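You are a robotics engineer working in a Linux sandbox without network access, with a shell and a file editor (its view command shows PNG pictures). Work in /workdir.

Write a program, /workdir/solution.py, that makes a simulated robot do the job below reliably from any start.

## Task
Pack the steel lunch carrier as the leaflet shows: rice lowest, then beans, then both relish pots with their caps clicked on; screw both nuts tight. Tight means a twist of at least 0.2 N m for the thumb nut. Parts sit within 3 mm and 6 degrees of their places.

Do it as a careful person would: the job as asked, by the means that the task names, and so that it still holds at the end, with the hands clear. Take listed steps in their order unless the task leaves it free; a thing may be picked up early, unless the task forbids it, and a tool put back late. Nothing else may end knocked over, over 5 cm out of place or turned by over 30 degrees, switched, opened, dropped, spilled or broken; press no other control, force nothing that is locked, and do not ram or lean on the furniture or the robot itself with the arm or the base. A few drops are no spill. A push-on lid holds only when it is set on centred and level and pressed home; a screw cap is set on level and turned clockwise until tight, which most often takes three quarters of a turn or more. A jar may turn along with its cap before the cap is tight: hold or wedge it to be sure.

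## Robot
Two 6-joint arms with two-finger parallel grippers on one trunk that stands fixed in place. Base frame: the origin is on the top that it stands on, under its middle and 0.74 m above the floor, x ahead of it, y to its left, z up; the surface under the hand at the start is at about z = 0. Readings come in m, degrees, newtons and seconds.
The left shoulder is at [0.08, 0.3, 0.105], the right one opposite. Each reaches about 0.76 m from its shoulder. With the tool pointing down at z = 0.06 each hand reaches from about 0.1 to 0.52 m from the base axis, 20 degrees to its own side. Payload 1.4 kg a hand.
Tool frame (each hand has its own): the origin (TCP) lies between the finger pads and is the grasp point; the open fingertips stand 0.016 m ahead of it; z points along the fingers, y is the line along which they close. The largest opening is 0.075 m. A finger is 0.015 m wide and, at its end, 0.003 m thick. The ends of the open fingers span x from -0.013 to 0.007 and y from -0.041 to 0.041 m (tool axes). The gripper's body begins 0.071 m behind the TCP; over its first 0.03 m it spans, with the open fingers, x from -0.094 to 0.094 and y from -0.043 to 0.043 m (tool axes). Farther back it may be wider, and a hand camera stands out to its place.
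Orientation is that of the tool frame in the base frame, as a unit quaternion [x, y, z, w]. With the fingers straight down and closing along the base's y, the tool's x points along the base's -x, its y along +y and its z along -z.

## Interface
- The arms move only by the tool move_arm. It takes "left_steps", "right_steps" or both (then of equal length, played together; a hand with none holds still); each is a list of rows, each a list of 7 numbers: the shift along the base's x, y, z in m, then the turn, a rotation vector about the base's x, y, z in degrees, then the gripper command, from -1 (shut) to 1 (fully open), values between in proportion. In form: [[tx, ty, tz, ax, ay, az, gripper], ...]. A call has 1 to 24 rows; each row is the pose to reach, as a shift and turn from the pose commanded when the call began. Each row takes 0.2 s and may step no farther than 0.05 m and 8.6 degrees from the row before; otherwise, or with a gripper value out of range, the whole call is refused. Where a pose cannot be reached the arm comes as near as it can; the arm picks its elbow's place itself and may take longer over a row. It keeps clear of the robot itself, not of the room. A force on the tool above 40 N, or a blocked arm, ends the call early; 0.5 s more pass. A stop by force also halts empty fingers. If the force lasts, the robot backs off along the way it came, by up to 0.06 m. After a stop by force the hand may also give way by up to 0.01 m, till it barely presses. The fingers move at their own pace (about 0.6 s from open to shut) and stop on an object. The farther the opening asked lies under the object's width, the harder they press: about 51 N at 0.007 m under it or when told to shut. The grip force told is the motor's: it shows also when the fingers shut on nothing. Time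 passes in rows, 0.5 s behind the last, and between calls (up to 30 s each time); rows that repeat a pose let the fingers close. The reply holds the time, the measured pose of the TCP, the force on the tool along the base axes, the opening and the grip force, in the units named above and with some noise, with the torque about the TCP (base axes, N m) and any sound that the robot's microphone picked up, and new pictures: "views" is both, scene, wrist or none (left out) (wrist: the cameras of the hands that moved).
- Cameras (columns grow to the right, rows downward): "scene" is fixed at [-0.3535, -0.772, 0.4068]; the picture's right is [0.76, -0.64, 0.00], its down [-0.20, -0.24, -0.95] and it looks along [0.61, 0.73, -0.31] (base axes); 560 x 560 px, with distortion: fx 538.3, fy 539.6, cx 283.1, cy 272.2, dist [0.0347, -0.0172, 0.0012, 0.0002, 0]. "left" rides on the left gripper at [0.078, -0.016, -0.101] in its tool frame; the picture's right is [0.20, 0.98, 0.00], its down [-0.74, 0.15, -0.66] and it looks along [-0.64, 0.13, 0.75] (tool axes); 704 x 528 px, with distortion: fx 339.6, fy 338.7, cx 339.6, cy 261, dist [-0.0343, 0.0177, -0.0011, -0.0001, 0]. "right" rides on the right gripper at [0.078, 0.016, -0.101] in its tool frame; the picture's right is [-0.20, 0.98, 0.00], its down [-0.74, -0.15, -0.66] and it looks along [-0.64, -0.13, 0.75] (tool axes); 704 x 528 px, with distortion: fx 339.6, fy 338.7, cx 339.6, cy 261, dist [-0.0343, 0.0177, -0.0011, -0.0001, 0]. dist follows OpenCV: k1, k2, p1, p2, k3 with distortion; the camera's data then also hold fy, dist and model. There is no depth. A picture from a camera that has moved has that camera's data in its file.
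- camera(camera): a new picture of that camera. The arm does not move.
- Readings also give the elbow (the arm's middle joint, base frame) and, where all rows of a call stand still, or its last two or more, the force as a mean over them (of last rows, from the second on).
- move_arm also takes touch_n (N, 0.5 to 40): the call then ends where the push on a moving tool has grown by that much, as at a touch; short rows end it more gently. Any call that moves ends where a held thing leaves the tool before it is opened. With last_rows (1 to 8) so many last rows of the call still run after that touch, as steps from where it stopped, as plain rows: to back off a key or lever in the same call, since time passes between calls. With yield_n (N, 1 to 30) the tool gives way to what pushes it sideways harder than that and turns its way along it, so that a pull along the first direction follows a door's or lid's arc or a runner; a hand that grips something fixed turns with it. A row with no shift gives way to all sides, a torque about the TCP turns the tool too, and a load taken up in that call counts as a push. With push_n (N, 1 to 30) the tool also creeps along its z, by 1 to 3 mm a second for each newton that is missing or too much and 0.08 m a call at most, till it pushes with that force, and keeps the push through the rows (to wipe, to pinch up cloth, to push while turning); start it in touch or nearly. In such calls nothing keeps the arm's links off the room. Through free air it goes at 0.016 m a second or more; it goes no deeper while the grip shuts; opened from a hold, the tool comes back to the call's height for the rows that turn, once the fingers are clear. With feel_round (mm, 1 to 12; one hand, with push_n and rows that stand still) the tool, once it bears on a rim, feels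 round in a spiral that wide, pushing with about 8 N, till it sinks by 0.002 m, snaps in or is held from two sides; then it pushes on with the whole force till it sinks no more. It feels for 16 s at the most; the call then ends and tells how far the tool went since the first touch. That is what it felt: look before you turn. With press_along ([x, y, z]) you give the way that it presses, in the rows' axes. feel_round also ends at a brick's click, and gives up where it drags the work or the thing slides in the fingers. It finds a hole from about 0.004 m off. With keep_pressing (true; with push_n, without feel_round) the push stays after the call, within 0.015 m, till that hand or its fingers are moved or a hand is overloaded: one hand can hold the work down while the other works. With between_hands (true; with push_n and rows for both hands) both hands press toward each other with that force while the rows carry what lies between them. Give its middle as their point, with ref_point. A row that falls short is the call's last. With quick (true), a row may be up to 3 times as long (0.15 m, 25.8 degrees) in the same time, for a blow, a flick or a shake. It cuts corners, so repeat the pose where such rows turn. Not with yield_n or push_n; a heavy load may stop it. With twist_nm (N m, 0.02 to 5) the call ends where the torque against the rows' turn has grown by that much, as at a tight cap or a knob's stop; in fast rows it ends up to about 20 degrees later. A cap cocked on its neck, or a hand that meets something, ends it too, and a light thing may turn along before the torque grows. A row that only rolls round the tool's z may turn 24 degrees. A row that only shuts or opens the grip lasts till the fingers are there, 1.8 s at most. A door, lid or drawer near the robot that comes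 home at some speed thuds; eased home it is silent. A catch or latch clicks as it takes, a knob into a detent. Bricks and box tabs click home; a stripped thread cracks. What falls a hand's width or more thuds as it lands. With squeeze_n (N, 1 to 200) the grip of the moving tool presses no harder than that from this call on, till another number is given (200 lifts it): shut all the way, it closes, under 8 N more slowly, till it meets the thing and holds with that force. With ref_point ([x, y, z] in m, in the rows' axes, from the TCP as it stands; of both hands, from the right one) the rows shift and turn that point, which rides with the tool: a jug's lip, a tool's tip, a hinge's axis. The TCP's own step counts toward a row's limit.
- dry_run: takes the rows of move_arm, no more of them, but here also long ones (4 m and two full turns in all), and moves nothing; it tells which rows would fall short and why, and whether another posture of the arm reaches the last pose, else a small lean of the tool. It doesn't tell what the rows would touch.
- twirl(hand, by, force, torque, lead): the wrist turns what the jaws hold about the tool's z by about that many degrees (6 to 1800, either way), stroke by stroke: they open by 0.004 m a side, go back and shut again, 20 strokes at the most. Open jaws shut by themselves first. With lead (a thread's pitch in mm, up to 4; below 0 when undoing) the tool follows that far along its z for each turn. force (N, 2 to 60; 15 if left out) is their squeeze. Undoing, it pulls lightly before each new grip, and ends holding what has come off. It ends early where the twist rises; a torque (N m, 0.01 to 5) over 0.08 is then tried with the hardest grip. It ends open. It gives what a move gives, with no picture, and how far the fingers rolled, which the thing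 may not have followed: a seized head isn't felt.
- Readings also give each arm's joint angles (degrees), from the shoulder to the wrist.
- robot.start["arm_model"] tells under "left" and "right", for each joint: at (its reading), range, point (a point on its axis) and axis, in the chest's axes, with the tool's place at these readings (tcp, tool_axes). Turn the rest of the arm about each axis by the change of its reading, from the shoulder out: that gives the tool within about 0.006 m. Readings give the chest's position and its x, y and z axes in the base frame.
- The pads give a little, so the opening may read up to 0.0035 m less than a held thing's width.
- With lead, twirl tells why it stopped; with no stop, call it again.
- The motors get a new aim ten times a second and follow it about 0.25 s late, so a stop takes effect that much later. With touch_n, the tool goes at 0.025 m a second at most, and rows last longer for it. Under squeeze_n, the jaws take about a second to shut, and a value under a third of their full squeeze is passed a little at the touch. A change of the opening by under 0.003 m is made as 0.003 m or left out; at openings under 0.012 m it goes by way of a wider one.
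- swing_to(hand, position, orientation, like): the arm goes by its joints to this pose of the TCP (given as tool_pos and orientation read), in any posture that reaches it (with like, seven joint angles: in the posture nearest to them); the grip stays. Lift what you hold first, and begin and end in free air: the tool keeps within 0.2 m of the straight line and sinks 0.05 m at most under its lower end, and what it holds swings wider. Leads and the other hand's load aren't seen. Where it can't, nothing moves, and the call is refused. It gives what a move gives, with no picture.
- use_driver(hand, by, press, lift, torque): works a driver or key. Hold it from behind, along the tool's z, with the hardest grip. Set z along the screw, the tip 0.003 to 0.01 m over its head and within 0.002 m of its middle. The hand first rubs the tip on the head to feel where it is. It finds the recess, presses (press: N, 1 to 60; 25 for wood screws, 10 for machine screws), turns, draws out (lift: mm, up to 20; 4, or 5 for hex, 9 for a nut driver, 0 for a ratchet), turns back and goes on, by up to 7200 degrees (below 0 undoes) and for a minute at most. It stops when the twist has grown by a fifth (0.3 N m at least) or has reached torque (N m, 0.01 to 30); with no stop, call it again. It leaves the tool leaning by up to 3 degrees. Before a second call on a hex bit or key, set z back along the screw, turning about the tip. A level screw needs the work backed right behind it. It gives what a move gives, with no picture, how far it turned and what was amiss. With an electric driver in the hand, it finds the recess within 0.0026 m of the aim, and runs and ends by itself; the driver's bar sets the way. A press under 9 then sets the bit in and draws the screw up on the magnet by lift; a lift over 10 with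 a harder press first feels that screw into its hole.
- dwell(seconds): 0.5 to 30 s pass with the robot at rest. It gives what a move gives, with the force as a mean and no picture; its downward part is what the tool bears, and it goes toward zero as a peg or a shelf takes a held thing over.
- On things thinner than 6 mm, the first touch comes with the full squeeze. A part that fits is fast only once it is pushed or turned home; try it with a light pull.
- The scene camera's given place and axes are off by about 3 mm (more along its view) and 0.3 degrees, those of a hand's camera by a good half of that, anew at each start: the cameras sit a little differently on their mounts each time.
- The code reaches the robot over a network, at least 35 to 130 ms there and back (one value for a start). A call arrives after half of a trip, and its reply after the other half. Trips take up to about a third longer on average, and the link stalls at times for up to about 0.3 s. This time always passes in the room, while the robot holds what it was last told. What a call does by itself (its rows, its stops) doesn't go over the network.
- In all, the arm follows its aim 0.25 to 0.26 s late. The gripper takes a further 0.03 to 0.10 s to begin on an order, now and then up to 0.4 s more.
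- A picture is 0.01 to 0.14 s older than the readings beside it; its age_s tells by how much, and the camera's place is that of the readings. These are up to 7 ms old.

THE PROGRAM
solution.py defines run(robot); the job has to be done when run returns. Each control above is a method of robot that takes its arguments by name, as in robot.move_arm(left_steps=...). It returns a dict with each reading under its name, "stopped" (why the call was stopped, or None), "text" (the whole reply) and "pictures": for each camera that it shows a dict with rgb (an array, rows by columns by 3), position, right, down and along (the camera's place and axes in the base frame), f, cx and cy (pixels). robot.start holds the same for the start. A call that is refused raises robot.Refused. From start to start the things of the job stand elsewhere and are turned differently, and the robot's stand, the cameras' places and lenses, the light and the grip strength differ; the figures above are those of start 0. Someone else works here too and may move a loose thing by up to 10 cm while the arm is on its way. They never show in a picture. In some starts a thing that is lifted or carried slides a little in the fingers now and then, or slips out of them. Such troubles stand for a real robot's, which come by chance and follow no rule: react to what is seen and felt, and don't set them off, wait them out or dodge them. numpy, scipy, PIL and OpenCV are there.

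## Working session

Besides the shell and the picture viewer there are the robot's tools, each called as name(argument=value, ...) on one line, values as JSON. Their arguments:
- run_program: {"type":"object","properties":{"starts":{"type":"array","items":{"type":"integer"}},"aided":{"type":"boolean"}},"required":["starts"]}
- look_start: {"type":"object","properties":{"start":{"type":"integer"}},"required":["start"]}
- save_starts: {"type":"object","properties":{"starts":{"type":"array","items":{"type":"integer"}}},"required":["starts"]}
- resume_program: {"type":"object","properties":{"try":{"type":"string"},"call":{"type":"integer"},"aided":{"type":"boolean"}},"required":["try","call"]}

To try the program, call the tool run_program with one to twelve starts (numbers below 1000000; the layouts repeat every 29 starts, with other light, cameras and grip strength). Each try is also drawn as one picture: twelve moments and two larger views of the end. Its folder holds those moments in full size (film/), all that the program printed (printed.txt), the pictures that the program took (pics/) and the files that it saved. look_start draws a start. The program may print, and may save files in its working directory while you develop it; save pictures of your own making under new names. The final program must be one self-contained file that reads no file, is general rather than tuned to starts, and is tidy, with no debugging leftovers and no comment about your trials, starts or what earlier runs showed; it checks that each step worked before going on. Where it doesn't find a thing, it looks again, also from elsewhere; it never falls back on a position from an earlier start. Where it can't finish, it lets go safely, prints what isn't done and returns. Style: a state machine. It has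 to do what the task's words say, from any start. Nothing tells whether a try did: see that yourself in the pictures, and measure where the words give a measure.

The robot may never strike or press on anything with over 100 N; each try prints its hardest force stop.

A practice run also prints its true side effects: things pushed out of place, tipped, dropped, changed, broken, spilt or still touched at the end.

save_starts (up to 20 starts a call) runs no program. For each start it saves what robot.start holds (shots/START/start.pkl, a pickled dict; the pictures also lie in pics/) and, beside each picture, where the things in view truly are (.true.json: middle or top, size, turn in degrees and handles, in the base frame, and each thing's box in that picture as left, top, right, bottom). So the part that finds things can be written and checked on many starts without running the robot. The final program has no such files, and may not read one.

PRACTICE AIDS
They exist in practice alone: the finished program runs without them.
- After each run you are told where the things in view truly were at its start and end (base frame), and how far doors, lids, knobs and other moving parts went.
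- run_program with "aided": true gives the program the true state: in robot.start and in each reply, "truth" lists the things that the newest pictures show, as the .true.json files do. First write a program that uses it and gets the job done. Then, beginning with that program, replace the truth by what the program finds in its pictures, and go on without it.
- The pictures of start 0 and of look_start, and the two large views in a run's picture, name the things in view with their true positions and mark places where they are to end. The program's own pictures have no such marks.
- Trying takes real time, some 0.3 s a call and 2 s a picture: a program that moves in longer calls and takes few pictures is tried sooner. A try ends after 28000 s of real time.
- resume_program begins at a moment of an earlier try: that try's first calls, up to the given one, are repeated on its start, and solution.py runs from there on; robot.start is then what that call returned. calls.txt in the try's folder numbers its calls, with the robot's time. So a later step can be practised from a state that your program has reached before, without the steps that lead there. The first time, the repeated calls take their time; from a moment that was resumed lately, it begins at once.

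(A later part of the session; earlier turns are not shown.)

```bash
cd /workdir; cmp solution.py dev/final_v3.py && echo same; ls runs | tail -14; for s in 168 170 172 175 165; do echo $s; ls runs/072_start$s/pics | grep -c png; ls runs/072_start$s; done
```

```text
same
071_start162
071_start163
072_start164
072_start165
072_start166
072_start167
072_start168
072_start169
072_start170
072_start171
072_start172
072_start173
072_start174
072_start175
168
100
calls.txt
film
film.png
pics
printed.txt
solution.py
170
91
calls.txt
film
film.png
pics
printed.txt
solution.py
172
97
calls.txt
film
film.png
pics
printed.txt
solution.py
175
98
calls.txt
film
film.png
pics
printed.txt
solution.py
165
102
calls.txt
film
film.png
pics
printed.txt
solution.py
```

```bash
cd /workdir/dev; cat mont.py; for s in 168 170 172 175; do ls ../runs/072_start$s/pics/*.png | xargs -n1 basename | sort -n | tail -8 | tr '\n' ' '; echo; done; cat ../runs/072_start165/printed.txt
```

```text
import sys,cv2,numpy as np,os
# mont.py out cols scale [rot] files...
out,cols,sc=sys.argv[1],int(sys.argv[2]),float(sys.argv[3]); fs=sys.argv[4:]
rot=fs[0]=='rot'; fs=fs[rot:]
ims=[]
for f in fs:
    im=cv2.imread(f)
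    if rot: im=im[::-1,::-1].copy()
    im=cv2.resize(im,None,fx=sc,fy=sc,interpolation=cv2.INTER_CUBIC if sc>1 else cv2.INTER_AREA)
    cv2.putText(im,os.path.basename(f)[:-4],(4,16),0,.55,(0,255,255),1,cv2.LINE_AA); ims.append(im)
H=max(i.shape[0] for i in ims);W=max(i.shape[1] for i in ims)
ims=[cv2.copyMakeBorder(i,0,H-i.shape[0],0,W-i.shape[1],0) for i in ims]
while len(ims)%cols: ims.append(np.zeros_like(ims[0]))
cv2.imwrite(out,np.vstack([np.hstack(ims[i:i+cols]) for i in range(0,len(ims),cols)]))
906_right.png 912_right.png 916_right.png 925_right.png 929_right.png 936_right.png 940_right.png 953_right.png 
856_right.png 863_right.png 867_right.png 877_right.png 881_right.png 887_right.png 891_right.png 906_right.png 
948_right.png 953_right.png 957_right.png 967_right.png 972_right.png 978_right.png 982_right.png 994_right.png 
895_right.png 900_right.png 905_right.png 916_right.png 920_right.png 928_right.png 932_right.png 943_right.png 
cap of the left relish pot: the cap has slid in the fingers
fork: the fork is not where it was
fork: the fork was not found
Not done: fork
```

```bash
cd /workdir/dev; R=../runs/072_start; python3 mont.py /tmp/m.png 2 0.9 ${R}168/pics/953_right.png ${R}170/pics/906_right.png ${R}172/pics/994_right.png ${R}175/pics/943_right.png; ls ${R}165/pics/*.png | xargs -n1 basename | sort -n | tail -24 | tr '\n' ' '; ls ${R}168/film
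```

```text
746_right.png 750_right.png 845_right.png 848_right.png 858_right.png 861_right.png 874_right.png 878_right.png 887_right.png 891_right.png 901_right.png 905_right.png 908_right.png 911_right.png 914_right.png 917_right.png 920_right.png 924_right.png 927_right.png 930_right.png 934_right.png 937_right.png 940_right.png 944_right.png 00_0s.png
01_61s.png
02_102s.png
03_174s.png
04_257s.png
05_397s.png
06_547s.png
07_803s.png
08_946s.png
09_1178s.png
10_1376s.png
11_1641s.png
```

View /tmp/m.png

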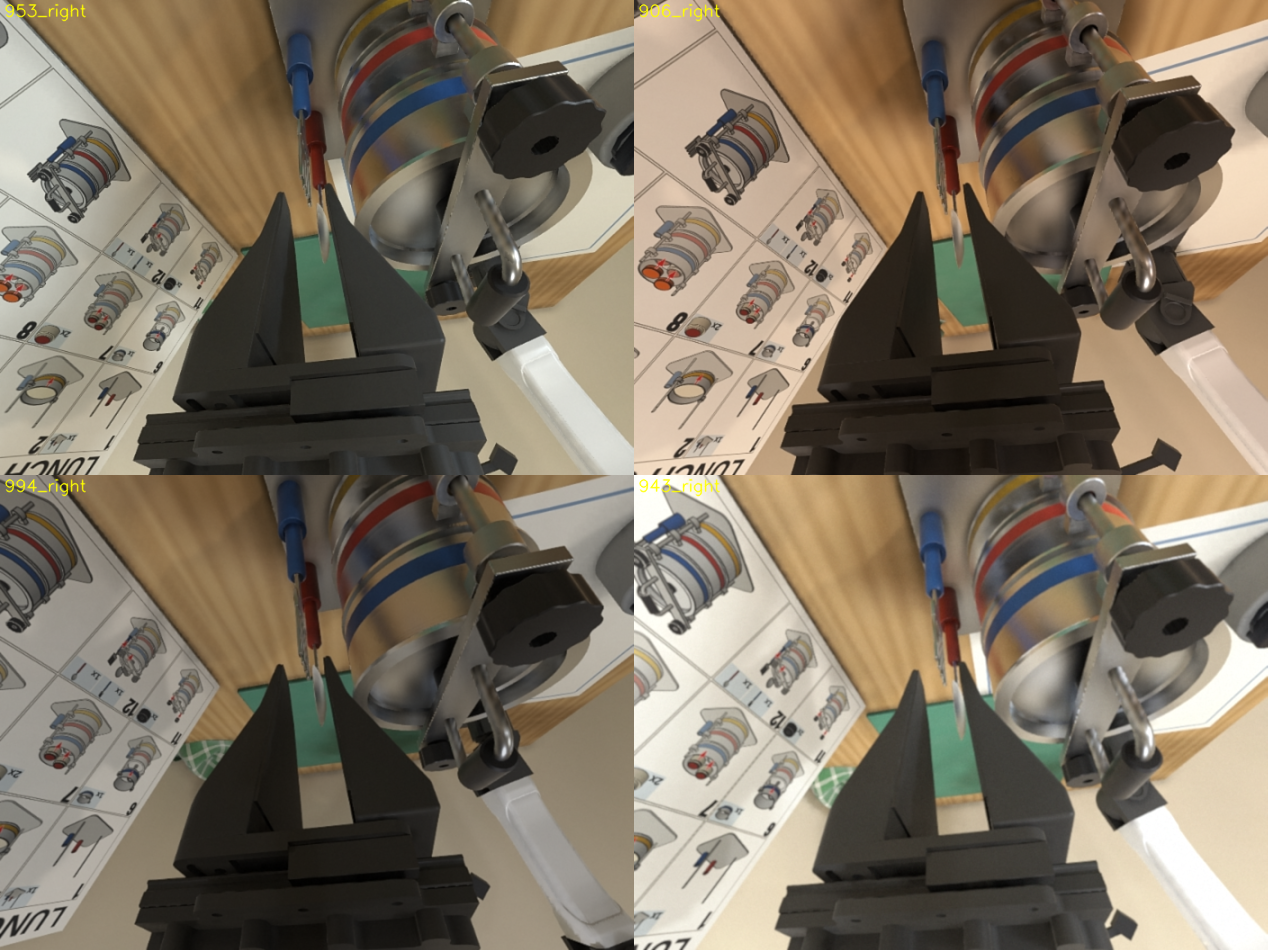

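```bash
cd /workdir/dev; R=../runs/072_start165/pics; python3 mont.py /tmp/m.png 4 0.55 $R/845_right.png $R/848_right.png $R/858_right.png $R/861_right.png $R/874_right.png $R/878_right.png $R/887_right.png $R/891_right.png $R/901_right.png $R/905_right.png $R/908_right.png $R/911_right.png $R/914_right.png $R/917_right.png $R/920_right.png $R/924_right.png; sed -n '840,950p' ../runs/072_start165/calls.txt | cut -c1-150 | head -70
```

```text
840 1595.5 s move_arm
841 1597.5 s move_arm
842 1598.7 s dwell
843 1598.8 s camera
844 1601.7 s move_arm
845 1602.8 s dwell
846 1602.9 s camera
847 1617.7 s move_arm
848 1618.8 s dwell
849 1618.9 s camera
850 1620.7 s move_arm
851 1621.8 s dwell
852 1621.9 s camera
853 1635.5 s move_arm
854 1636.6 s dwell
855 1636.8 s camera
856 1639.5 s move_arm
857 1640.6 s dwell
858 1640.7 s camera
859 1655.0 s move_arm
860 1656.1 s dwell
861 1656.2 s camera
862 1687.8 s move_arm
863 1688.9 s dwell
864 1689.0 s camera
865 1722.0 s move_arm
866 1723.1 s dwell
867 1723.2 s camera
868 1754.9 s move_arm
869 1756.0 s dwell
870 1756.1 s camera
871 1788.7 s move_arm
872 1789.8 s dwell
873 1789.9 s camera
874 1822.9 s move_arm
875 1824.0 s dwell
876 1824.1 s camera
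877 1856.9 s move_arm
878 1858.0 s dwell
879 1858.1 s camera
880 1888.8 s move_arm
```

View /tmp/m.png

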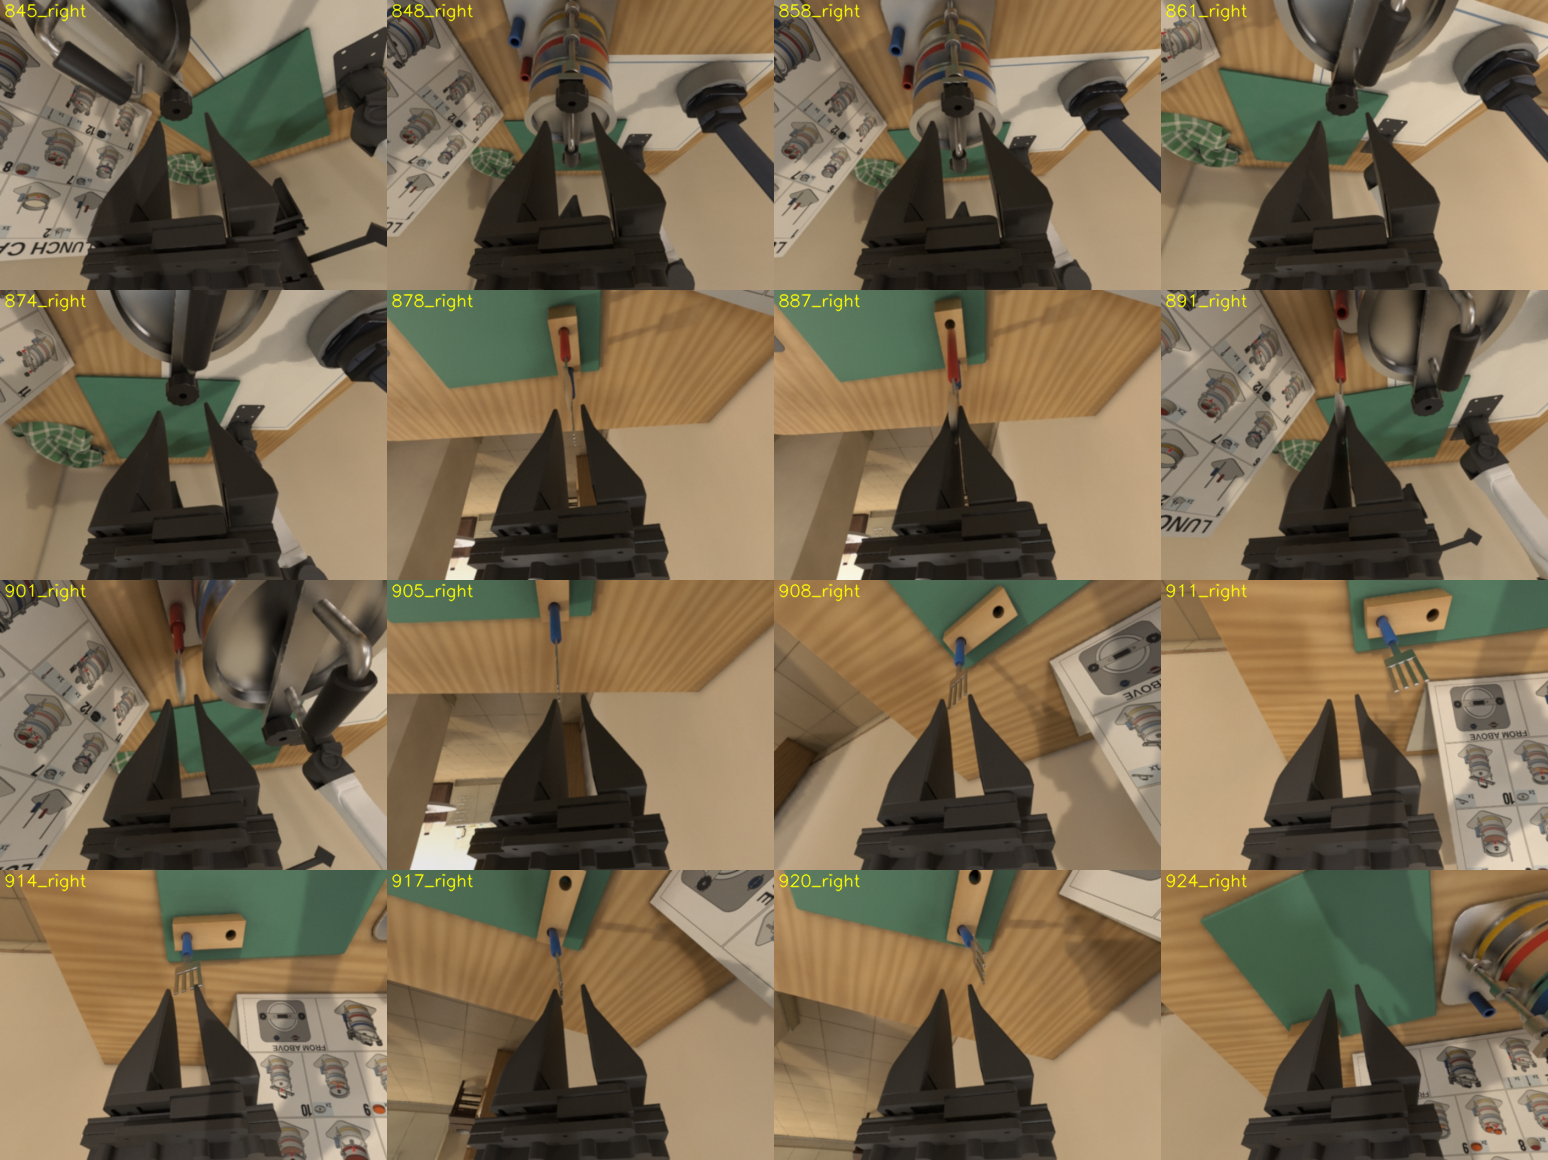

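```bash
cd /workdir/dev; wc -l src/*; grep -n "def \|^class " src/h_hands.py src/i_packer.py | head -150
```

```text
   198 src/a_geometry.py
   237 src/b_shapes.py
   257 src/c_vision.py
   308 src/d_arm.py
   114 src/e_survey.py
   121 src/f_world.py
   125 src/g_grips.py
   222 src/h_hands.py
   531 src/i_packer.py
  2113 total
src/h_hands.py:5:class Hands(World):
src/h_hands.py:12:    def close_look(self, arm):
src/h_hands.py:20:    def trim(arm, view):
src/h_hands.py:25:    def see_load(self, arm, view):
src/h_hands.py:46:    def see_loose(self, arm, thing):
src/h_hands.py:70:    def carrier(self, spread):
src/h_hands.py:77:    def move_carrier(self, T):
src/h_hands.py:82:    def see_carrier(self, arm, base):
src/h_hands.py:102:    def find_carrier(self, arm):
src/h_hands.py:126:    def take(self, arm, thing, hand):
src/h_hands.py:139:    def lift(self, arm, goal):
src/h_hands.py:145:    def let_go(arm):
src/h_hands.py:153:    def stand(self, arm, spot, hand):
src/h_hands.py:164:    def free_spot(self, arm, thing, hands):
src/h_hands.py:186:    def looks(self, arm, thing, point, viewpoints=()):
src/h_hands.py:188:        def free(T):
src/h_hands.py:200:    def best_seen(self, view, thing, around, reach):
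src/h_hands.py:210:    def find(self, arm, thing):
src/i_packer.py:6:class Step:
src/i_packer.py:26:def leaflet():
src/i_packer.py:28:    def tin(part, level):
src/i_packer.py:33:    def lid(step):
src/i_packer.py:51:class Packer(Hands):
src/i_packer.py:59:    def __init__(self, robot):
src/i_packer.py:67:    def run(self, state):
src/i_packer.py:76:    def recover(self, trouble, state):
src/i_packer.py:104:    def base(self):
src/i_packer.py:108:    def seat(self):
src/i_packer.py:112:    def goal(self, height=0.0):
src/i_packer.py:117:    def misses(self, height):
src/i_packer.py:121:    def standoff(self):
src/i_packer.py:125:    def near_seat(self, *but):
src/i_packer.py:129:    def at_seat(self, thing, within=12):
src/i_packer.py:132:    def sits(self, thing):
src/i_packer.py:137:    def check_hold(self):
src/i_packer.py:145:    def rest(self, arm):
src/i_packer.py:148:    def see_packed(self):
src/i_packer.py:172:    def survey_all(self):
src/i_packer.py:182:    def next_step(self):
src/i_packer.py:194:    def start_over(self):
src/i_packer.py:206:    def choose(self):
src/i_packer.py:227:    def pick(self):
src/i_packer.py:244:    def put_aside(self):
src/i_packer.py:248:    def stand_up(self):
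src/i_packer.py:254:    def put_back(self):
src/i_packer.py:267:    def carry(self):
src/i_packer.py:285:    def line_up(self):
src/i_packer.py:304:    def lower(self):
src/i_packer.py:326:    def feel_in(self):
src/i_packer.py:337:    def rise(self):
src/i_packer.py:345:    def back_off(self):
src/i_packer.py:350:    def press_cap(self):
src/i_packer.py:362:    def release(self):
src/i_packer.py:368:    def inspect(self):
src/i_packer.py:392:    def grasp_nut(self):
src/i_packer.py:408:    def stroke(self, axis, first, last, pace, **options):
src/i_packer.py:417:    def grip_anew(self, axis, yaw, squeeze):
src/i_packer.py:422:    def run_nut_down(self):
src/i_packer.py:449:    def tighten_nut(self):
src/i_packer.py:479:    def seek(self):
src/i_packer.py:492:    def leave_nut(self):
src/i_packer.py:499:    def look_round(self):
src/i_packer.py:503:    def seek_stray(self):
src/i_packer.py:507:    def seek_carrier(self):
src/i_packer.py:515:    def give_up(self):
src/i_packer.py:524:    def finish(self):
src/i_packer.py:528:    def report(self):
```

```bash
cd /workdir/dev; cat src/h_hands.py; cat off.py
```

```text
# ---------------------------------------------------------------- handling things by sight

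class Hands(World):
    """Takes, carries and sets things, each time after a close look that trims the arm."""

    CLOSE = leeway(1.5, 1.5, 0.5, 0.3)
    NEARING = (12, 9, 6, 4, 3, 2, 2)
    searches = 0

    def close_look(self, arm):
        view = self.look(arm)
        view.spread = self.CLOSE
        if arm.load:
            self.see_load(arm, view)
        return view

    @staticmethod
    def trim(arm, view):
        arm.trim = view.tool @ inverse(arm.chain.tool_pose(view.q))
        if arm.load:
            arm.load.pose = view.tool @ arm.hold

    def see_load(self, arm, view):
        """Fit how the load sits in the fingers; that it has slid is believed only where it fits clearly better so."""
        load, held, fits = arm.load, view.tool @ arm.hold, []
        load.outline = join(load.part.outline, *load.part.foot)
        pinched = place(inverse(arm.hold), (0, 0, 5))
        if load.part in CUTLERY:
            firm, slid = leeway(0.5, 0.7, 0.5, 0.3), leeway(1, 5, 6, 0.3)
        else:
            firm, slid = leeway(0.7, 0.7, 0.7, 1.5), leeway(4, 4, 6, 4)
        for spread, bonus, along in ((firm, 0.06, 0), (slid, 0, 0), (slid, 0, -4), (slid, 0, 4))[:4 if load.part is BAR else 2]:
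            load.expect(held @ pose(X * along), spread, pinched)
            fits.append((fit_alone(view, load, self.NEARING) + bonus, load.pose))
        if max(quality for quality, _ in fits) < load.part.least:
            for drop, tip in itertools.product((0, 5, 10), (-8, 0, 8)):
                load.expect(turned_about(view.tool[:3, 3], view.tool[:3, 1] * tip * DEG) @ raised(held, -drop), slid, pinched)
                fits.append((fit_alone(view, load, self.NEARING[1:]) - 0.05, load.pose))
        believed = fits[:1] + [option for option in fits if option[0] > load.part.least]
        arm.hold_quality, load.pose = max(believed, key=lambda option: option[0])
        arm.hold = inverse(view.tool) @ load.pose
        say('   load', [round(float(q), 2) for q, _ in fits[:2]], len(fits), between(held, load.pose) * D6, arm.width)  #D

    def see_loose(self, arm, thing):
        """Look at a standing thing from close by."""
        view = self.close_look(arm)
        thing.outline = thing.part.outline
        standing = leeway(3, 0.1, 0.05, 8 if thing.part in CUTLERY else 2)
        thing.expect(thing.pose, standing if tilt_of(thing.pose) < 0.5 else leeway(4, 3, 4, 4))
        quality = fit([view], thing, self.NEARING)
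        say('   loose', quality, between(thing.expected, thing.pose) * D6, view.slack * D6); drawn(view, [thing], f'p{arm.robot.n}')  #D
        if quality < 0.85 * thing.part.least or norm(view.slack[:3]) > 6:
            thing.pose = thing.expected
            raise Lost(f"the {thing.part.name} is not where it was")
        if thing.part in TINS:
            thing.pose, quality = by_its_ears(view, thing.pose)
            if quality < 0.35 or abs(thing.strain[5]) > 10 * DEG:
                raise Trouble(f"the ears of the {thing.part.name} are not where they were")
        self.trim(arm, view)
        for other in self.things:
            if other not in (thing, *self.packed, *self.strays) and other.part not in CUTLERY and norm(other.at - thing.at) < 170:
                probe = Thing(other.part, other.pose, leeway(3, 0.1, 0.05, 3))
                say('    nb', other.part.name, tally([view], probe)[1] / len(probe.outline), fit_alone(view, Thing(other.part, other.pose, probe.spread), self.NEARING[1:])) if tally([view], probe)[1] > 0.2 * len(probe.outline) else 0  #D
                if tally([view], probe)[1] > 0.3 * len(probe.outline) and fit_alone(view, probe, self.NEARING[1:]) < 0.3:
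                    self.strays.append(other)
                    raise Strayed(f"a {other.part.name} nearby is not where it was")

    def carrier(self, spread):
        """The frame with all that is packed in it, as one thing."""
        top = max(thing.at[2] for thing in self.packed if thing.part in (FRAME, *TINS))
        shown = [thing for thing in self.packed if thing.part is not LID or thing.at[2] > top]
        outline = join(*[moved(thing.outline, inverse(self.frame.pose) @ thing.pose) for thing in shown])
        return Thing(Part("carrier", outline), self.frame.pose, spread)

    def move_carrier(self, T):
        shift = T @ inverse(self.frame.pose)
        for thing in self.packed:
            thing.pose = tidy_pose(place(shift, thing.at), (shift @ thing.pose)[:3, :3])

    def see_carrier(self, arm, base):
        """Look at the carrier, then at the one thing in it that is to bear the load."""
        first, fits = self.close_look(arm), []
        for spread, needed in ((leeway(0.7, 0.05, 0.03, 0.2), 0), (leeway(4, 0.05, 0.03, 4), 0.12)):
            view, carrier = copy.copy(first), self.carrier(spread)
            adjust([(view, carrier)], self.NEARING)
            hits, count = tally([view], carrier)
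            fits.append(((hits + 5) / (count + 20) - needed, view, carrier))
            say('   carrier', fits[-1][0], count, between(self.frame.pose, carrier.pose)[[0, 1, 5]] * D6[[0, 1, 5]], view.slack * D6, chance(view, carrier))  #D
        quality, view, carrier = max(fits, key=lambda option: option[0])
        drawn(view, [carrier] + [arm.load] * bool(arm.load), f'p{arm.robot.n}')  #D
        if quality < 0.25 or norm(view.slack[:3]) > 7:
            raise CarrierLost("the carrier is not where it was")
        self.move_carrier(carrier.pose)
        base.expect(base.pose, leeway(0.5, 0.1, 0.03, 0.3))
        fit_alone(view, base, (4, 3, 2, 2))
        say('   base', between(base.expected, base.pose) * D6)  #D
        self.trim(arm, view)
        return view

    def find_carrier(self, arm):
        """Look for the carrier from the arm's own side, keeping a load upright."""
        pitch = 180 - tilt_of(arm.hold) if arm.load else 25
        side = np.sign(arm.chain.foot[1])
        for x, y in ((240, 190), (300, 160), (200, 230)):
            spot = vec(self.frame.at[0] * 0.3 + x * 0.7, self.frame.at[1] + side * y, 170)
            try:
                view = self.look_from(arm, (spot, heading(self.frame.at - spot), pitch))
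            except Lost:
                raise
            except Trouble:
                continue
            carrier = self.carrier(STANDING)
            shown = carrier.outline[view.unblocked(view.trace(carrier.outline, carrier.pose)[0])]
            view.blockers = [arm.load] if arm.load else []
            found = [Thing(Part("carrier", shown), T) for T, _ in
                     search([view], thinned(shown, 120), carrier.pose, 111, 3, np.arange(-20, 21, 4), most=3)]
            fits = [(fit_alone(view, seen, self.NEARING), seen) for seen in found]
            quality, carrier = max(fits, key=lambda option: option[0], default=(0, None))
            say('  find carrier', quality, carrier and between(self.frame.pose, carrier.pose) * D6); drawn(view, [carrier] * bool(carrier), f'p{arm.robot.n}')  #D
            if quality > 0.4 and tally([view], carrier)[0] > 60:
                return self.move_carrier(carrier.pose)
        raise CarrierLost("the carrier was not found")

    def take(self, arm, thing, hand):
        """Look at a thing from just above, and shut the fingers on it."""
        grip = GRIPS[thing.part]
        goal = thing.pose @ hand
        arm.move(raised(goal, 12), goal, step=12)
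        arm.settle(goal, 0.9)
        if norm(arm.miss(goal)) > 3:
            raise Trouble(f"the fingers do not get round the {thing.part.name}")
        arm.load, arm.widths, arm.hold = thing, grip.widths, inverse(hand)
        arm.grip(0, squeeze_n=grip.squeeze)
        say('  shut', arm.width, arm.reply[arm.side + '_finger_force'], between(goal, arm.pose) * D6)  #D
        arm.hold = pose(place(inverse(arm.pose), goal[:3, 3]) * vec(1, 0, 1)) @ inverse(hand)

    def lift(self, arm, goal):
        arm.force, arm.force_point = Z * GRIPS[arm.load.part].weight, place(arm.hold, Z * 15)
        arm.move(goal, step=10)
        self.close_look(arm)

    @staticmethod
    def let_go(arm):
        """Ease off, open, and get clear of what was held."""
        thing, arm.load = arm.load, None
        arm.relax()
        thing.pose, thing.outline = arm.pose @ arm.hold, thing.part.outline
        arm.grip(GRIPS[thing.part].opening)
        arm.move(arm.leaned(raised(arm.pose, 25), 1), step=10)

    def stand(self, arm, spot, hand):
        """Stand the load, taken with this hand pose, at a free spot; one that hangs lower or askew is let down less far."""
        thing = arm.load
        beads = thing.part.beads[:, :3]
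        goal = raised(spot @ hand, spot[2, 3] + beads[:, 2].min() - place(spot @ hand @ arm.hold, beads)[:, 2].min())
        self.go(arm, drawn_up(arm, thing.part, goal @ arm.hold, inverse(arm.hold), GRIPS[thing.part].lift))
        arm.move(raised(goal, 4), step=12)
        arm.move(raised(goal, -3), step=3, touching=True)
        self.let_go(arm)
        thing.pose = upright((*thing.at[:2], spot[2, 3]), yaw_of(thing.pose))

    def free_spot(self, arm, thing, hands):
        """A free spot among the surveyed things where the arm gets at a thing with all these hand poses, turned for the first."""
        obstacles = self.obstacles(thing)
        grid = self.AREAS[arm.side][:3, 3] + box(range(-150, 151, 10), range(-150, 151, 10), (0,))
        yaws = range(0, thing.part.period or 1, 30)
        spots = [upright(point, heading(point - arm.chain.foot) + yaw) for point in grid for yaw in yaws
                 if cv2.pointPolygonTest(self.floors[arm], tuple(point[:2]), True) > forms(thing.part)[0].radius]
        planes = np.min([form.planes[:-2] for form in forms(thing.part)], axis=0)
        gaps = [(place(inverse(T), obstacles[:, :3]) @ planes[:, :3].T + planes[:, 3]).max(1).min() for T in spots]
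        roomy = [T for T, gap in zip(spots, gaps) if gap > min(14, max(gaps) - 1) and gap > 5]
        options = []
        for T in sorted(roomy, key=lambda T: abs(norm(T[:3, 3] - arm.chain.foot) - 220))[:30 * len(yaws)]:
            rated = [turns(arm, thing.part, T, hand, obstacles)[0] for hand in hands]
            options.append((min(rating for rating, _ in rated), rated[0][1]))
            if options[-1][0] > 7:
                break
        rating, spot = max(options, key=lambda option: option[0], default=(0, None))
        say('  spot', len(roomy), len(options), rating, spot is not None and spot[:3, 3])  #D
        if rating <= 0:
            raise Trouble(f"there is no free spot for the {thing.part.name}")
        return spot

    def looks(self, arm, thing, point, viewpoints=()):
        """Pictures of a point where a thing may lie, from above and each from another side, and then from these viewpoints."""
        def free(T):
            return arm.clearance(T, arm.opening, self.obstacles(thing)) > 8

        goals = []
        for turn in np.roll((0, 35, -35), -self.searches):
            poses = [hand_pose((*point[:2], BOARD_TOP), heading(point - arm.chain.foot) + turn, pitch) @ pose(-Z * distance)
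                     for distance in (145, 215) for pitch in (0, 8, 16, 24, -8, 32, -16)]
            goals += [T for T in poses if arm.margin(T) > 2 and arm.room(arm.solve(T)) > 9 and free(T)][:1]
        for goal in goals + [arm.leaned(hand_pose(*viewpoint)) for viewpoint in viewpoints]:
            if free(goal) and self.gets_to(arm, goal):
                yield self.look(arm)

    def best_seen(self, view, thing, around, reach):
        """What a picture shows best of this thing near the pose around, apart from all others; or None."""
        view.blockers = others = [other for other in self.things if other is not thing]
        parts = forms(thing.part)
        found = [(quality, seen) for part in parts for quality, seen in spot_fallen(view, part, around, reach)
                 if all(norm(seen.at - other.at) > (60 if parts[0] in TINS else 20) for other in others)]
        quality, seen = max(found, key=lambda option: option[0], default=(0, None))
        say('  seen', thing.part.name, quality, seen and (seen.at, yaw_of(seen.pose), tilt_of(seen.pose))); drawn(view, [seen] * bool(seen), f'p{view.chain.mount[1, 3]:.0f}_{self.left.robot.n}')  #D
        return seen if seen and quality > seen.part.least else None

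    def find(self, arm, thing):
        """Look for a thing that was moved or dropped, until a second picture from above bears a first one out."""
        last = upright((*thing.at[:2], BOARD_TOP), yaw_of(thing.pose))
        for number, view in enumerate(self.looks(arm, thing, thing.at, self.VIEWPOINTS[arm.side])):
            self.searches += 1
            guess = self.best_seen(view, thing, last, 120 if number < 3 else 200)
            if guess is None:
                continue
            found = self.best_seen(next(self.looks(arm, thing, guess.at), view), thing, upright((*guess.at[:2], BOARD_TOP)), 18)
            if found:
                thing.part, thing.outline = found.part, found.outline
                return thing.expect(found.pose, STANDING)
        raise Trouble(f"the {thing.part.name} was not found")
exec(open('/workdir/dev/v2.py').read())
for _f in sorted(glob.glob('/workdir/dev/src/[d-z]*.py')): exec(compile(open(_f).read(),_f,'exec'))
class Fake:
    start=pickle.load(open('/workdir/shots/0/start.pkl','rb'))
L,R=Arm(Fake,'left'),Arm(Fake,'right')
def rebuild(run):
    """views of a run with chains re-calibrated from the pickled state"""
    R_=loadrec(run); st=withrgb(R_[0][2]); C={k:mkchain(st,k) for k in NOM}; return R_,C,recviews(R_,C)
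def state(run,name):
    class U(pickle.Unpickler):
        def persistent_load(s,k):
            if k.startswith('cls:'): return globals()[k[4:]]
            return next((p for p in globals().values() if isinstance(p,Part) and p.name==k[5:]),None) if k.startswith('part') else None
    return U(open(glob.glob(f'/workdir/runs/{run}*/state_{name}.pkl')[0],'rb')).load()[0]
```

```bash
cd /workdir/dev; cat src/c_vision.py; cat src/f_world.py
```

```text
# ---------------------------------------------------------------- pictures

class View:
    """One picture of a hand camera, with the arm's joints when it was taken."""

    def __init__(self, picture, chain, q, width):
        rgb = picture["rgb"].astype(np.float32)
        self.image = cv2.GaussianBlur(rgb / max(np.percentile(rgb, 90), 30.0), (0, 0), 0.8).astype(np.float32)
        self.focal = vec(picture["f"], picture.get("fy", picture["f"]))
        self.middle = vec(picture["cx"], picture["cy"])
        self.dist = vec(*picture.get("dist", np.zeros(5)))
        self.chain, self.q, self.width = chain, q, width
        self.slack, self.anchor, self.spread = np.zeros(6), np.zeros(6), VIEW_SLACK
        self.blockers = []
        self.update()
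        self.clear = np.zeros(rgb.shape[:2], np.uint8)
        self.clear[5:-5, 5:-5] = 1

    def update(self):
        self.pose = nudged(self.chain.camera_pose(self.q), self.slack)
        self.eye = self.pose[:3, 3]

    @property
    def tool(self):
        return self.pose @ inverse(self.chain.camera_on_tool)

    def project(self, points):
        local = (points - self.eye) @ self.pose[:3, :3]
        depth = np.maximum(local[..., 2], 1.0)
        x, y = local[..., 0] / depth, local[..., 1] / depth
        k1, k2, p1, p2, _ = self.dist
        r2 = np.minimum(x * x + y * y, 4.0)
        gain = 1 + r2 * (k1 + r2 * k2)
        return np.stack([x * gain + 2 * p1 * x * y + p2 * (r2 + 2 * x * x),
                         y * gain + 2 * p2 * x * y + p1 * (r2 + 2 * y * y)], -1) * self.focal + self.middle

    def hide(self, corners, margin=5):
        """Disregard what lies behind the convex body with these corners."""
        hull = cv2.convexHull(np.clip(self.project(corners), -5000, 5000).astype(np.int32))
        cv2.fillConvexPoly(self.clear, hull, 0)
        cv2.polylines(self.clear, [hull], True, 0, 2 * margin)

    def hide_hand(self):
        for corners in hand_bodies(self.width):
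            self.hide(place(self.tool, corners))
        return self

    def lookup(self, table, pixels):
        rows, columns = self.clear.shape
        return table[np.clip(pixels[..., 1] + 0.5, 0, rows - 1).astype(int),
                     np.clip(pixels[..., 0] + 0.5, 0, columns - 1).astype(int)]

    def unblocked(self, points):
        hidden = np.zeros(len(points), bool)
        for thing in self.blockers:
            hidden |= thing.hides(self.eye, points)
        return ~hidden

    def trace(self, outline, T, shifts=0.0):
        """An outline's points at pose T, their pixels, the outward normals there, and which are in sight."""
        points = place(T, outline[:, 0:3]) + shifts
        ray = points - self.eye
        outward = np.cross(ray, outline[:, 3:6] @ T[:3, :3].T)
        gap, swell = norm(outward), outline[:, 12]
        bulge = swell / np.sqrt(np.maximum(1 - (swell / (gap + 1e-9)) ** 2, 0.1))
        outward = unit(outward)
        points = points + outward * bulge[..., None]
        pixels = self.project(points)
        along = unit(self.project(points + outline[:, 3:6] @ T[:3, :3].T * 0.1) - pixels)
        normals = along[..., ::-1] * vec(-1, 1)
        facing = outline[:, 6:9] @ T[:3, :3].T
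        seen = (self.lookup(self.clear, pixels) > 0) & ((facing * ray).sum(-1) <= -swell * norm(facing))
        return points, pixels, normals, seen & (gap > 0.15 * norm(ray))

    def measure(self, outline, T, reach):
        """Seek each edge within reach pixels: the points, how far outward the edges lie, their normals and weights."""
        points, pixels, normals, seen = self.trace(outline, T)
        seen &= self.unblocked(points)
        points, pixels, normals, tone = points[seen], pixels[seen], normals[seen], outline[seen, 9:12]
        if not len(points):
            return points, np.zeros(0), normals, np.zeros(0)
        steps = np.arange(-reach - 1.5, reach + 1.6, 0.5)
        profile = 0
        for aside in (-1.2, 0, 1.2):
            where = (pixels + aside * normals[:, ::-1] * vec(1, -1))[:, None] + normals[:, None] * steps[:, None]
            profile = profile + cv2.remap(self.image, where.astype(np.float32), None, cv2.INTER_LINEAR,
                                          borderMode=cv2.BORDER_REPLICATE) / 3
        steps, strength = steps[2:-2], toned(profile[:, :-4] - profile[:, 4:], tone[:, None])
        left, middle, right = strength[:, :-2], strength[:, 1:-1], strength[:, 2:]
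        merit = middle * (middle > left) * (middle >= right) * np.exp(-(steps[1:-1] / reach) ** 2)
        best = (np.arange(len(points)), merit.argmax(1))
        left, middle, right = left[best], middle[best], right[best]
        offsets = steps[1:-1][best[1]] + np.clip((right - left) / (4 * np.maximum(2 * middle - left - right, 1e-6)), -1, 1)
        return points, offsets, normals, np.clip((middle - 0.02) / 0.06, 0, 1) * (merit[best] > 0)


def toned(difference, tone):
    """How well a colour step from outside to inside agrees with a tone; without a tone any step counts."""
    return np.where(norm(tone) > 0, (difference * tone).sum(-1), norm(difference))


# ---------------------------------------------------------------- finding and fitting things

def leeway(aside, up, tilt, turn):
    return vec(aside, aside, up, tilt * DEG, tilt * DEG, turn * DEG)


STANDING = leeway(100, 0.3, 0.1, 10)
LEVEL = leeway(100, 0.1, 0.02, 10)
FALLEN = leeway(100, 8, 10, 10)
VIEW_SLACK = leeway(0.25, 0.25, 0.08, 0.08)


class Thing:
    """A part at a pose; spread tells how far a fit may shift it from the expected pose, and turn it about its pivot."""

    def __init__(self, part, T, spread=STANDING):
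        self.part, self.outline = part, part.outline
        self.expect(T, spread)

    def expect(self, T, spread, pivot=(0, 0, 0)):
        self.pose, self.expected, self.spread, self.pivot = T, T, spread, pose(pivot)

    @property
    def strain(self):
        return between(self.expected @ self.pivot, self.pose @ self.pivot)

    @property
    def at(self):
        return self.pose[:3, 3]

    def hides(self, eye, points):
        """Which points it keeps from the eye; into a hollow body the eye sees from above."""
        radius, height = self.part.radius, self.part.height
        eye, points = (place(inverse(self.pose), p) for p in (eye, points))
        rays = points - eye
        top, bottom = ((z - eye[2]) / (rays[:, 2] + 1e-9) for z in (height, 0))
        enters, leaves = np.clip(np.sort([top, bottom], axis=0), 0, 1)
        nearest = np.clip(-rays[:, :2] @ eye[:2] / (norm(rays[:, :2]) ** 2 + 1e-9), enters, leaves)
        through = (leaves > enters) & (norm(eye[:2] + nearest[:, None] * rays[:, :2]) < radius)
        inside = (norm(points[:, :2]) < 0.9 * radius) & (points[:, 2] > 0) & (norm(eye[:2] + top[:, None] * rays[:, :2]) < radius)
        hidden = through & ~(inside & self.part.hollow)
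        for middle, half in self.part.screens:
            enters, leaves = np.sort([(vec(*middle) + side * vec(*half) - eye) / (rays + 1e-9) for side in SIDES], axis=0)
            hidden |= np.maximum(enters.max(1), 0) < np.minimum(leaves.min(1), 1)
        return hidden


def match(views, outline, T, shifts, blur):
    """For each shift of pose T: how much of the outline shows within blur mm in the pictures, from -1 to 1."""
    total = count = 0
    for view in views:
        points, pixels, normals, seen = view.trace(outline, T, shifts[:, None])
        across = normals * (blur * view.focal[0] / norm(points - view.eye))[..., None]
        inside, outside = (view.lookup(view.image, pixels + side * across) for side in SIDES)
        step = toned(inside - outside, outline[:, 9:12]) / (0.05 + 0.03 * (inside + outside).sum(-1))
        total, count = total + (np.clip(step, -1, 1) * seen).sum(1), count + seen.sum(1)
    return total / np.maximum(count, 0.5 * len(outline))


def search(views, outline, around, reach, pitch, yaws=(0,), apart=20, most=1):
    """The best poses, level with the pose around and within reach of it, each with its match."""
    xs, ys = (np.arange(-(r // pitch), r // pitch + 1) * pitch for r in np.broadcast_to(reach, 2))
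    shifts = np.array([(x, y, 0.0) for x in xs for y in ys])
    poses = [nudged(around, vec(0, 0, 0, 0, 0, yaw * DEG)) for yaw in yaws]
    blocks = np.array_split(shifts, 1 + len(shifts) * len(outline) // 100000)
    scores = np.array([np.concatenate([match(views, outline, T, block, 0.7 * pitch) for block in blocks]) for T in poses])
    found = []
    while len(found) < most and scores.max() > 0:
        turn, shift = np.unravel_index(scores.argmax(), scores.shape)
        found.append((shifted(poses[turn], shifts[shift]), scores[turn, shift]))
        scores[:, norm(shifts - shifts[shift]) < apart] = 0
    return found


def edge_terms(view, thing, reach):
    """Edge offsets in pixels, their weights, and how nudging the thing and the camera moves the outline."""
    points, offsets, normals, weights = view.measure(thing.outline, thing.pose, reach)
    pixels = view.project(points)
    slope = np.stack([((view.project(points + 0.1 * axis) - pixels) * normals).sum(-1) for axis in np.eye(3)], -1) / 0.1
    pivot = (thing.pose @ thing.pivot)[:3, 3]
    return offsets, weights, np.c_[slope, np.cross(points - pivot, slope), -slope, -np.cross(points - view.eye, slope)]


def adjust(sightings, reaches=(6, 4, 3, 2, 2), chains=()):
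    """Fit the things of all (view, thing) pairs to their edges, and with them these arms' calibration."""
    views = list(dict.fromkeys(view for view, _ in sightings))
    things = list(dict.fromkeys(thing for _, thing in sightings))
    owners = views + things + list(chains)
    spreads = [owner.spread for owner in views + things] + [chain.SPREAD for chain in chains]
    ends = np.cumsum([len(spread) for spread in spreads])
    slots = {owner: np.arange(end - len(spread), end) for owner, spread, end in zip(owners, spreads, ends)}
    stiffness = np.concatenate(spreads) ** -2.0
    for reach in reaches:
        strain = np.concatenate([view.slack - view.anchor for view in views] + [thing.strain for thing in things]
                                + [chain.calibration for chain in chains])
        mounts = {view: view.chain.camera_jacobian(view.q) for view in views if view.chain in chains}
        terms = []
        for view, thing in sightings:
            offsets, weights, J = edge_terms(view, thing, reach)
            index = np.r_[slots[thing], slots[view]]
            if view in mounts:
                J, index = np.c_[J, J[:, 6:] @ mounts[view]], np.r_[index, slots[view.chain]]
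            terms.append((offsets, weights, J, index))
        step = np.zeros(len(strain))
        for scale in reach * vec(1, 0.5, 0.25, 0.2):
            H, g = np.diag(stiffness), -stiffness * strain
            for offsets, weights, J, index in terms:
                weighted = J.T * weights / (1 + ((offsets - J @ step[index]) / scale) ** 2) ** 2
                H[np.ix_(index, index)] += weighted @ J
                g[index] += weighted @ offsets
            step = np.linalg.solve(H, g)
        for chain in chains:
            chain.calibration = chain.calibration + step[slots[chain]]
        for thing in things:
            thing.pose = nudged(thing.pose @ thing.pivot, step[slots[thing]]) @ inverse(thing.pivot)
        for view in views:
            view.slack = view.slack + step[slots[view]]
            view.update()


def fit(views, thing, reaches=(6, 4, 3, 2, 2)):
    adjust([(view, thing) for view in views], reaches)
    return support(views, thing)


def tally(views, thing):
    """How many samples of a thing's outline lie on edges, and how many are in sight."""
    hits = [weights * (np.abs(offsets) < 1) for _, offsets, _, weights in
            (view.measure(thing.outline, thing.pose, 3) for view in views)]
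    return sum(map(np.sum, hits)), sum(map(len, hits))


def support(views, thing):
    """The share of a thing's outline in sight that lies on edges."""
    hits, count = tally(views, thing)
    return hits / max(count, 0.3 * len(thing.outline))


def find_mount(view):
    """Set a chain's camera mount from where the open fingers show in its picture."""
    chain = view.chain
    outline = finger_outline(view.width, np.sign(chain.mount[1, 3]))
    fingers = Thing(Part("fingers", outline), view.tool, leeway(3, 3, 0.25, 0.25))
    if fit([view], fingers, (16, 12, 8, 5, 3, 2)) > 0.5:
        chain.mount = inverse(fingers.pose) @ view.pose
    view.slack = np.zeros(6)
    view.update()


def fit_alone(view, thing, reaches):
    """Fit a thing to a view whose own pose is settled."""
    settled = copy.copy(view)
    settled.anchor, settled.spread = view.slack, VIEW_SLACK / 100
    return fit([settled], thing, reaches)


# ---------------------------------------------------------------- what is known of the room

class World:
    """Both arms, and the things they have seen."""

    VIEWPOINTS = {
        "left": [((210, 314, 130), 0, 0), ((230, 400, 110), 35, 5), ((300, 290, 120), -70, 15), ((200, 200, 130), -20, 0),
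                 ((300, 330, 120), 70, -10), ((330, 400, 130), 0, 0), ((330, 200, 130), -20, 0), ((170, 380, 150), 20, 15)],
        "right": [((200, -290, 130), 0, 0), ((210, -370, 100), -10, 0), ((220, -270, 130), 50, 0), ((270, -310, 190), -10, 15),
                  ((220, -300, 130), -60, 10), ((200, -220, 150), 20, 0), ((240, -420, 180), -20, 5)]}
    FRAME_VIEWS = {"left": [((220, 60, 205), -65, 15), ((240, -10, 205), -90, 25), ((250, 130, 170), -80, 5)],
                   "right": [((220, -220, 205), 70, 15), ((170, -110, 205), 25, 15), ((190, -190, 205), 45, 15)]}
    AREAS = {"left": upright((270, 314, BOARD_TOP)), "right": upright((250, -320, BOARD_TOP), 90)}
    MIDDLE = upright((230, -80, 0), -90)
    STOCK = {"left": {LID: 3, RICE: 3}, "right": {CAP: 2, POT: 2, NUT: 2, BAR: 1, SPOON: 1, FORK: 1}}

    def __init__(self, robot):
        self.left, self.right = Arm(robot, "left"), Arm(robot, "right")
        for arm in (self.left, self.right):
            find_mount(View(robot.start["pictures"][arm.side], arm.chain, arm.q, arm.width))
        self.forget(0)

    def forget(self, attempt):
        """Begin a survey afresh; each new attempt looks from somewhat other places."""
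        self.things, self.packed, self.strays, self.surveys, self.floors, self.frame = [], [], [], {}, {}, None
        self.fixtures = np.zeros((0, 4))
        self.shift = place(upright((0, 0, 15), 130 * attempt), 25 * X) * bool(attempt)

    def obstacles(self, *but):
        clouds = [np.c_[place(thing.pose, thing.part.beads[:, :3]), thing.part.beads[:, 3]]
                  for thing in self.things if thing not in but]
        return np.vstack([self.fixtures] + clouds)

    def go(self, arm, goal):
        arm.travel(goal, self.obstacles(arm.load))

    def gets_to(self, arm, goal):
        """Take an empty hand to a pose, if there is a way; tells whether it got there."""
        try:
            self.go(arm, goal)
        except Trouble:
            return False
        return True

    def look(self, arm):
        view = arm.look()
        view.blockers = self.things
        return view

    def look_from(self, arm, viewpoint):
        self.go(arm, arm.leaned(shifted(hand_pose(*viewpoint), self.shift)))
        return self.look(arm)

    def survey(self, arm, reach):
        """Find the things on this arm's side, and calibrate the arm on them."""
        stock, area, known, views, found = self.STOCK[arm.side], self.AREAS[arm.side], list(self.things), [], []
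        for number, viewpoint in enumerate(self.VIEWPOINTS[arm.side]):
            if number >= 3 and len(found) == sum(stock.values()):
                break
            view = self.look_from(arm, viewpoint)
            views.append(view)
            if found:
                line_up(view, found)
                calibrate(views, found, (8, 6, 4, 3, 2), 0.15)
            else:
                found = first_sight(view, next(iter(stock)), area, reach, 3)
            found = sifted(views, found, stock)
            sure = [thing.part for thing in found if support(views, thing) > thing.part.least + 0.15]
            lacking = [part for part, count in stock.items() if sure.count(part) < count]
            found += [thing for part in lacking for thing in spot([view], part, area, reach, stock[part] + 1)]
            found = sifted(views, found, stock)
            self.things[:] = known + found
            calibrate(views, found)
        if len(found) < sum(stock.values()):
            raise Trouble(f"not all parts were found on the {arm.side}")
        self.surveys[arm] = views, found
        beads = np.vstack([place(thing.pose, thing.part.beads[:, :3]) for thing in found])
        self.floors[arm] = cv2.convexHull(beads[:, :2].astype(np.float32))
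        return views, found

    def survey_board(self):
        views, found = self.survey(self.left, (180, 230))
        tins = [thing for thing in found if thing.part in TINS]
        likeness = [tin_likeness([view for view in views if support([view], tin) > 0.4], tin) for tin in tins]
        parts = max(itertools.permutations(TINS), key=lambda order: sum(like[part] for like, part in zip(likeness, order)))
        for tin, part in zip(tins, parts):
            tin.part, tin.outline = part, part.outline

    def survey_tray(self):
        """Find the small parts; the block that holds the cutlery is where that stands."""
        _, found = self.survey(self.right, (150, 170))
        first, second = (thing.at for thing in found if thing.part in CUTLERY)
        block = upright((first + second) / 2, heading(first - second))
        self.fixtures = np.c_[place(block, BLOCK_EDGES), np.ones(len(BLOCK_EDGES))]

    def survey_frame(self, arm):
        """Find the frame, and tie this arm's calibration to it."""
        views, found = self.surveys[arm]
        frame, sightings = None, 0
        for viewpoint in self.FRAME_VIEWS[arm.side]:
            view = self.look_from(arm, viewpoint)
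            for seen in spot([view], FRAME, frame.pose if frame else self.MIDDLE, 9 if frame else 110, turn=4 if frame else 28):
                frame = frame or seen
                view.slack[:3] += frame.at - seen.at
                view.update()
                views.append(view)
                sightings += 1
            if sightings == 2:
                break
        if frame is None:
            raise Trouble("the frame was not found")
        calibrate(views, found + [frame], (6, 4, 3, 2, 2), 0.3)
        if self.frame:
            frame.expected, frame.spread = self.frame.pose, leeway(0.2, 0.2, 0.1, 0.1)
            calibrate(views, found + [frame])
        else:
            self.frame = frame
            self.things.append(frame)
            self.packed.append(frame)
```

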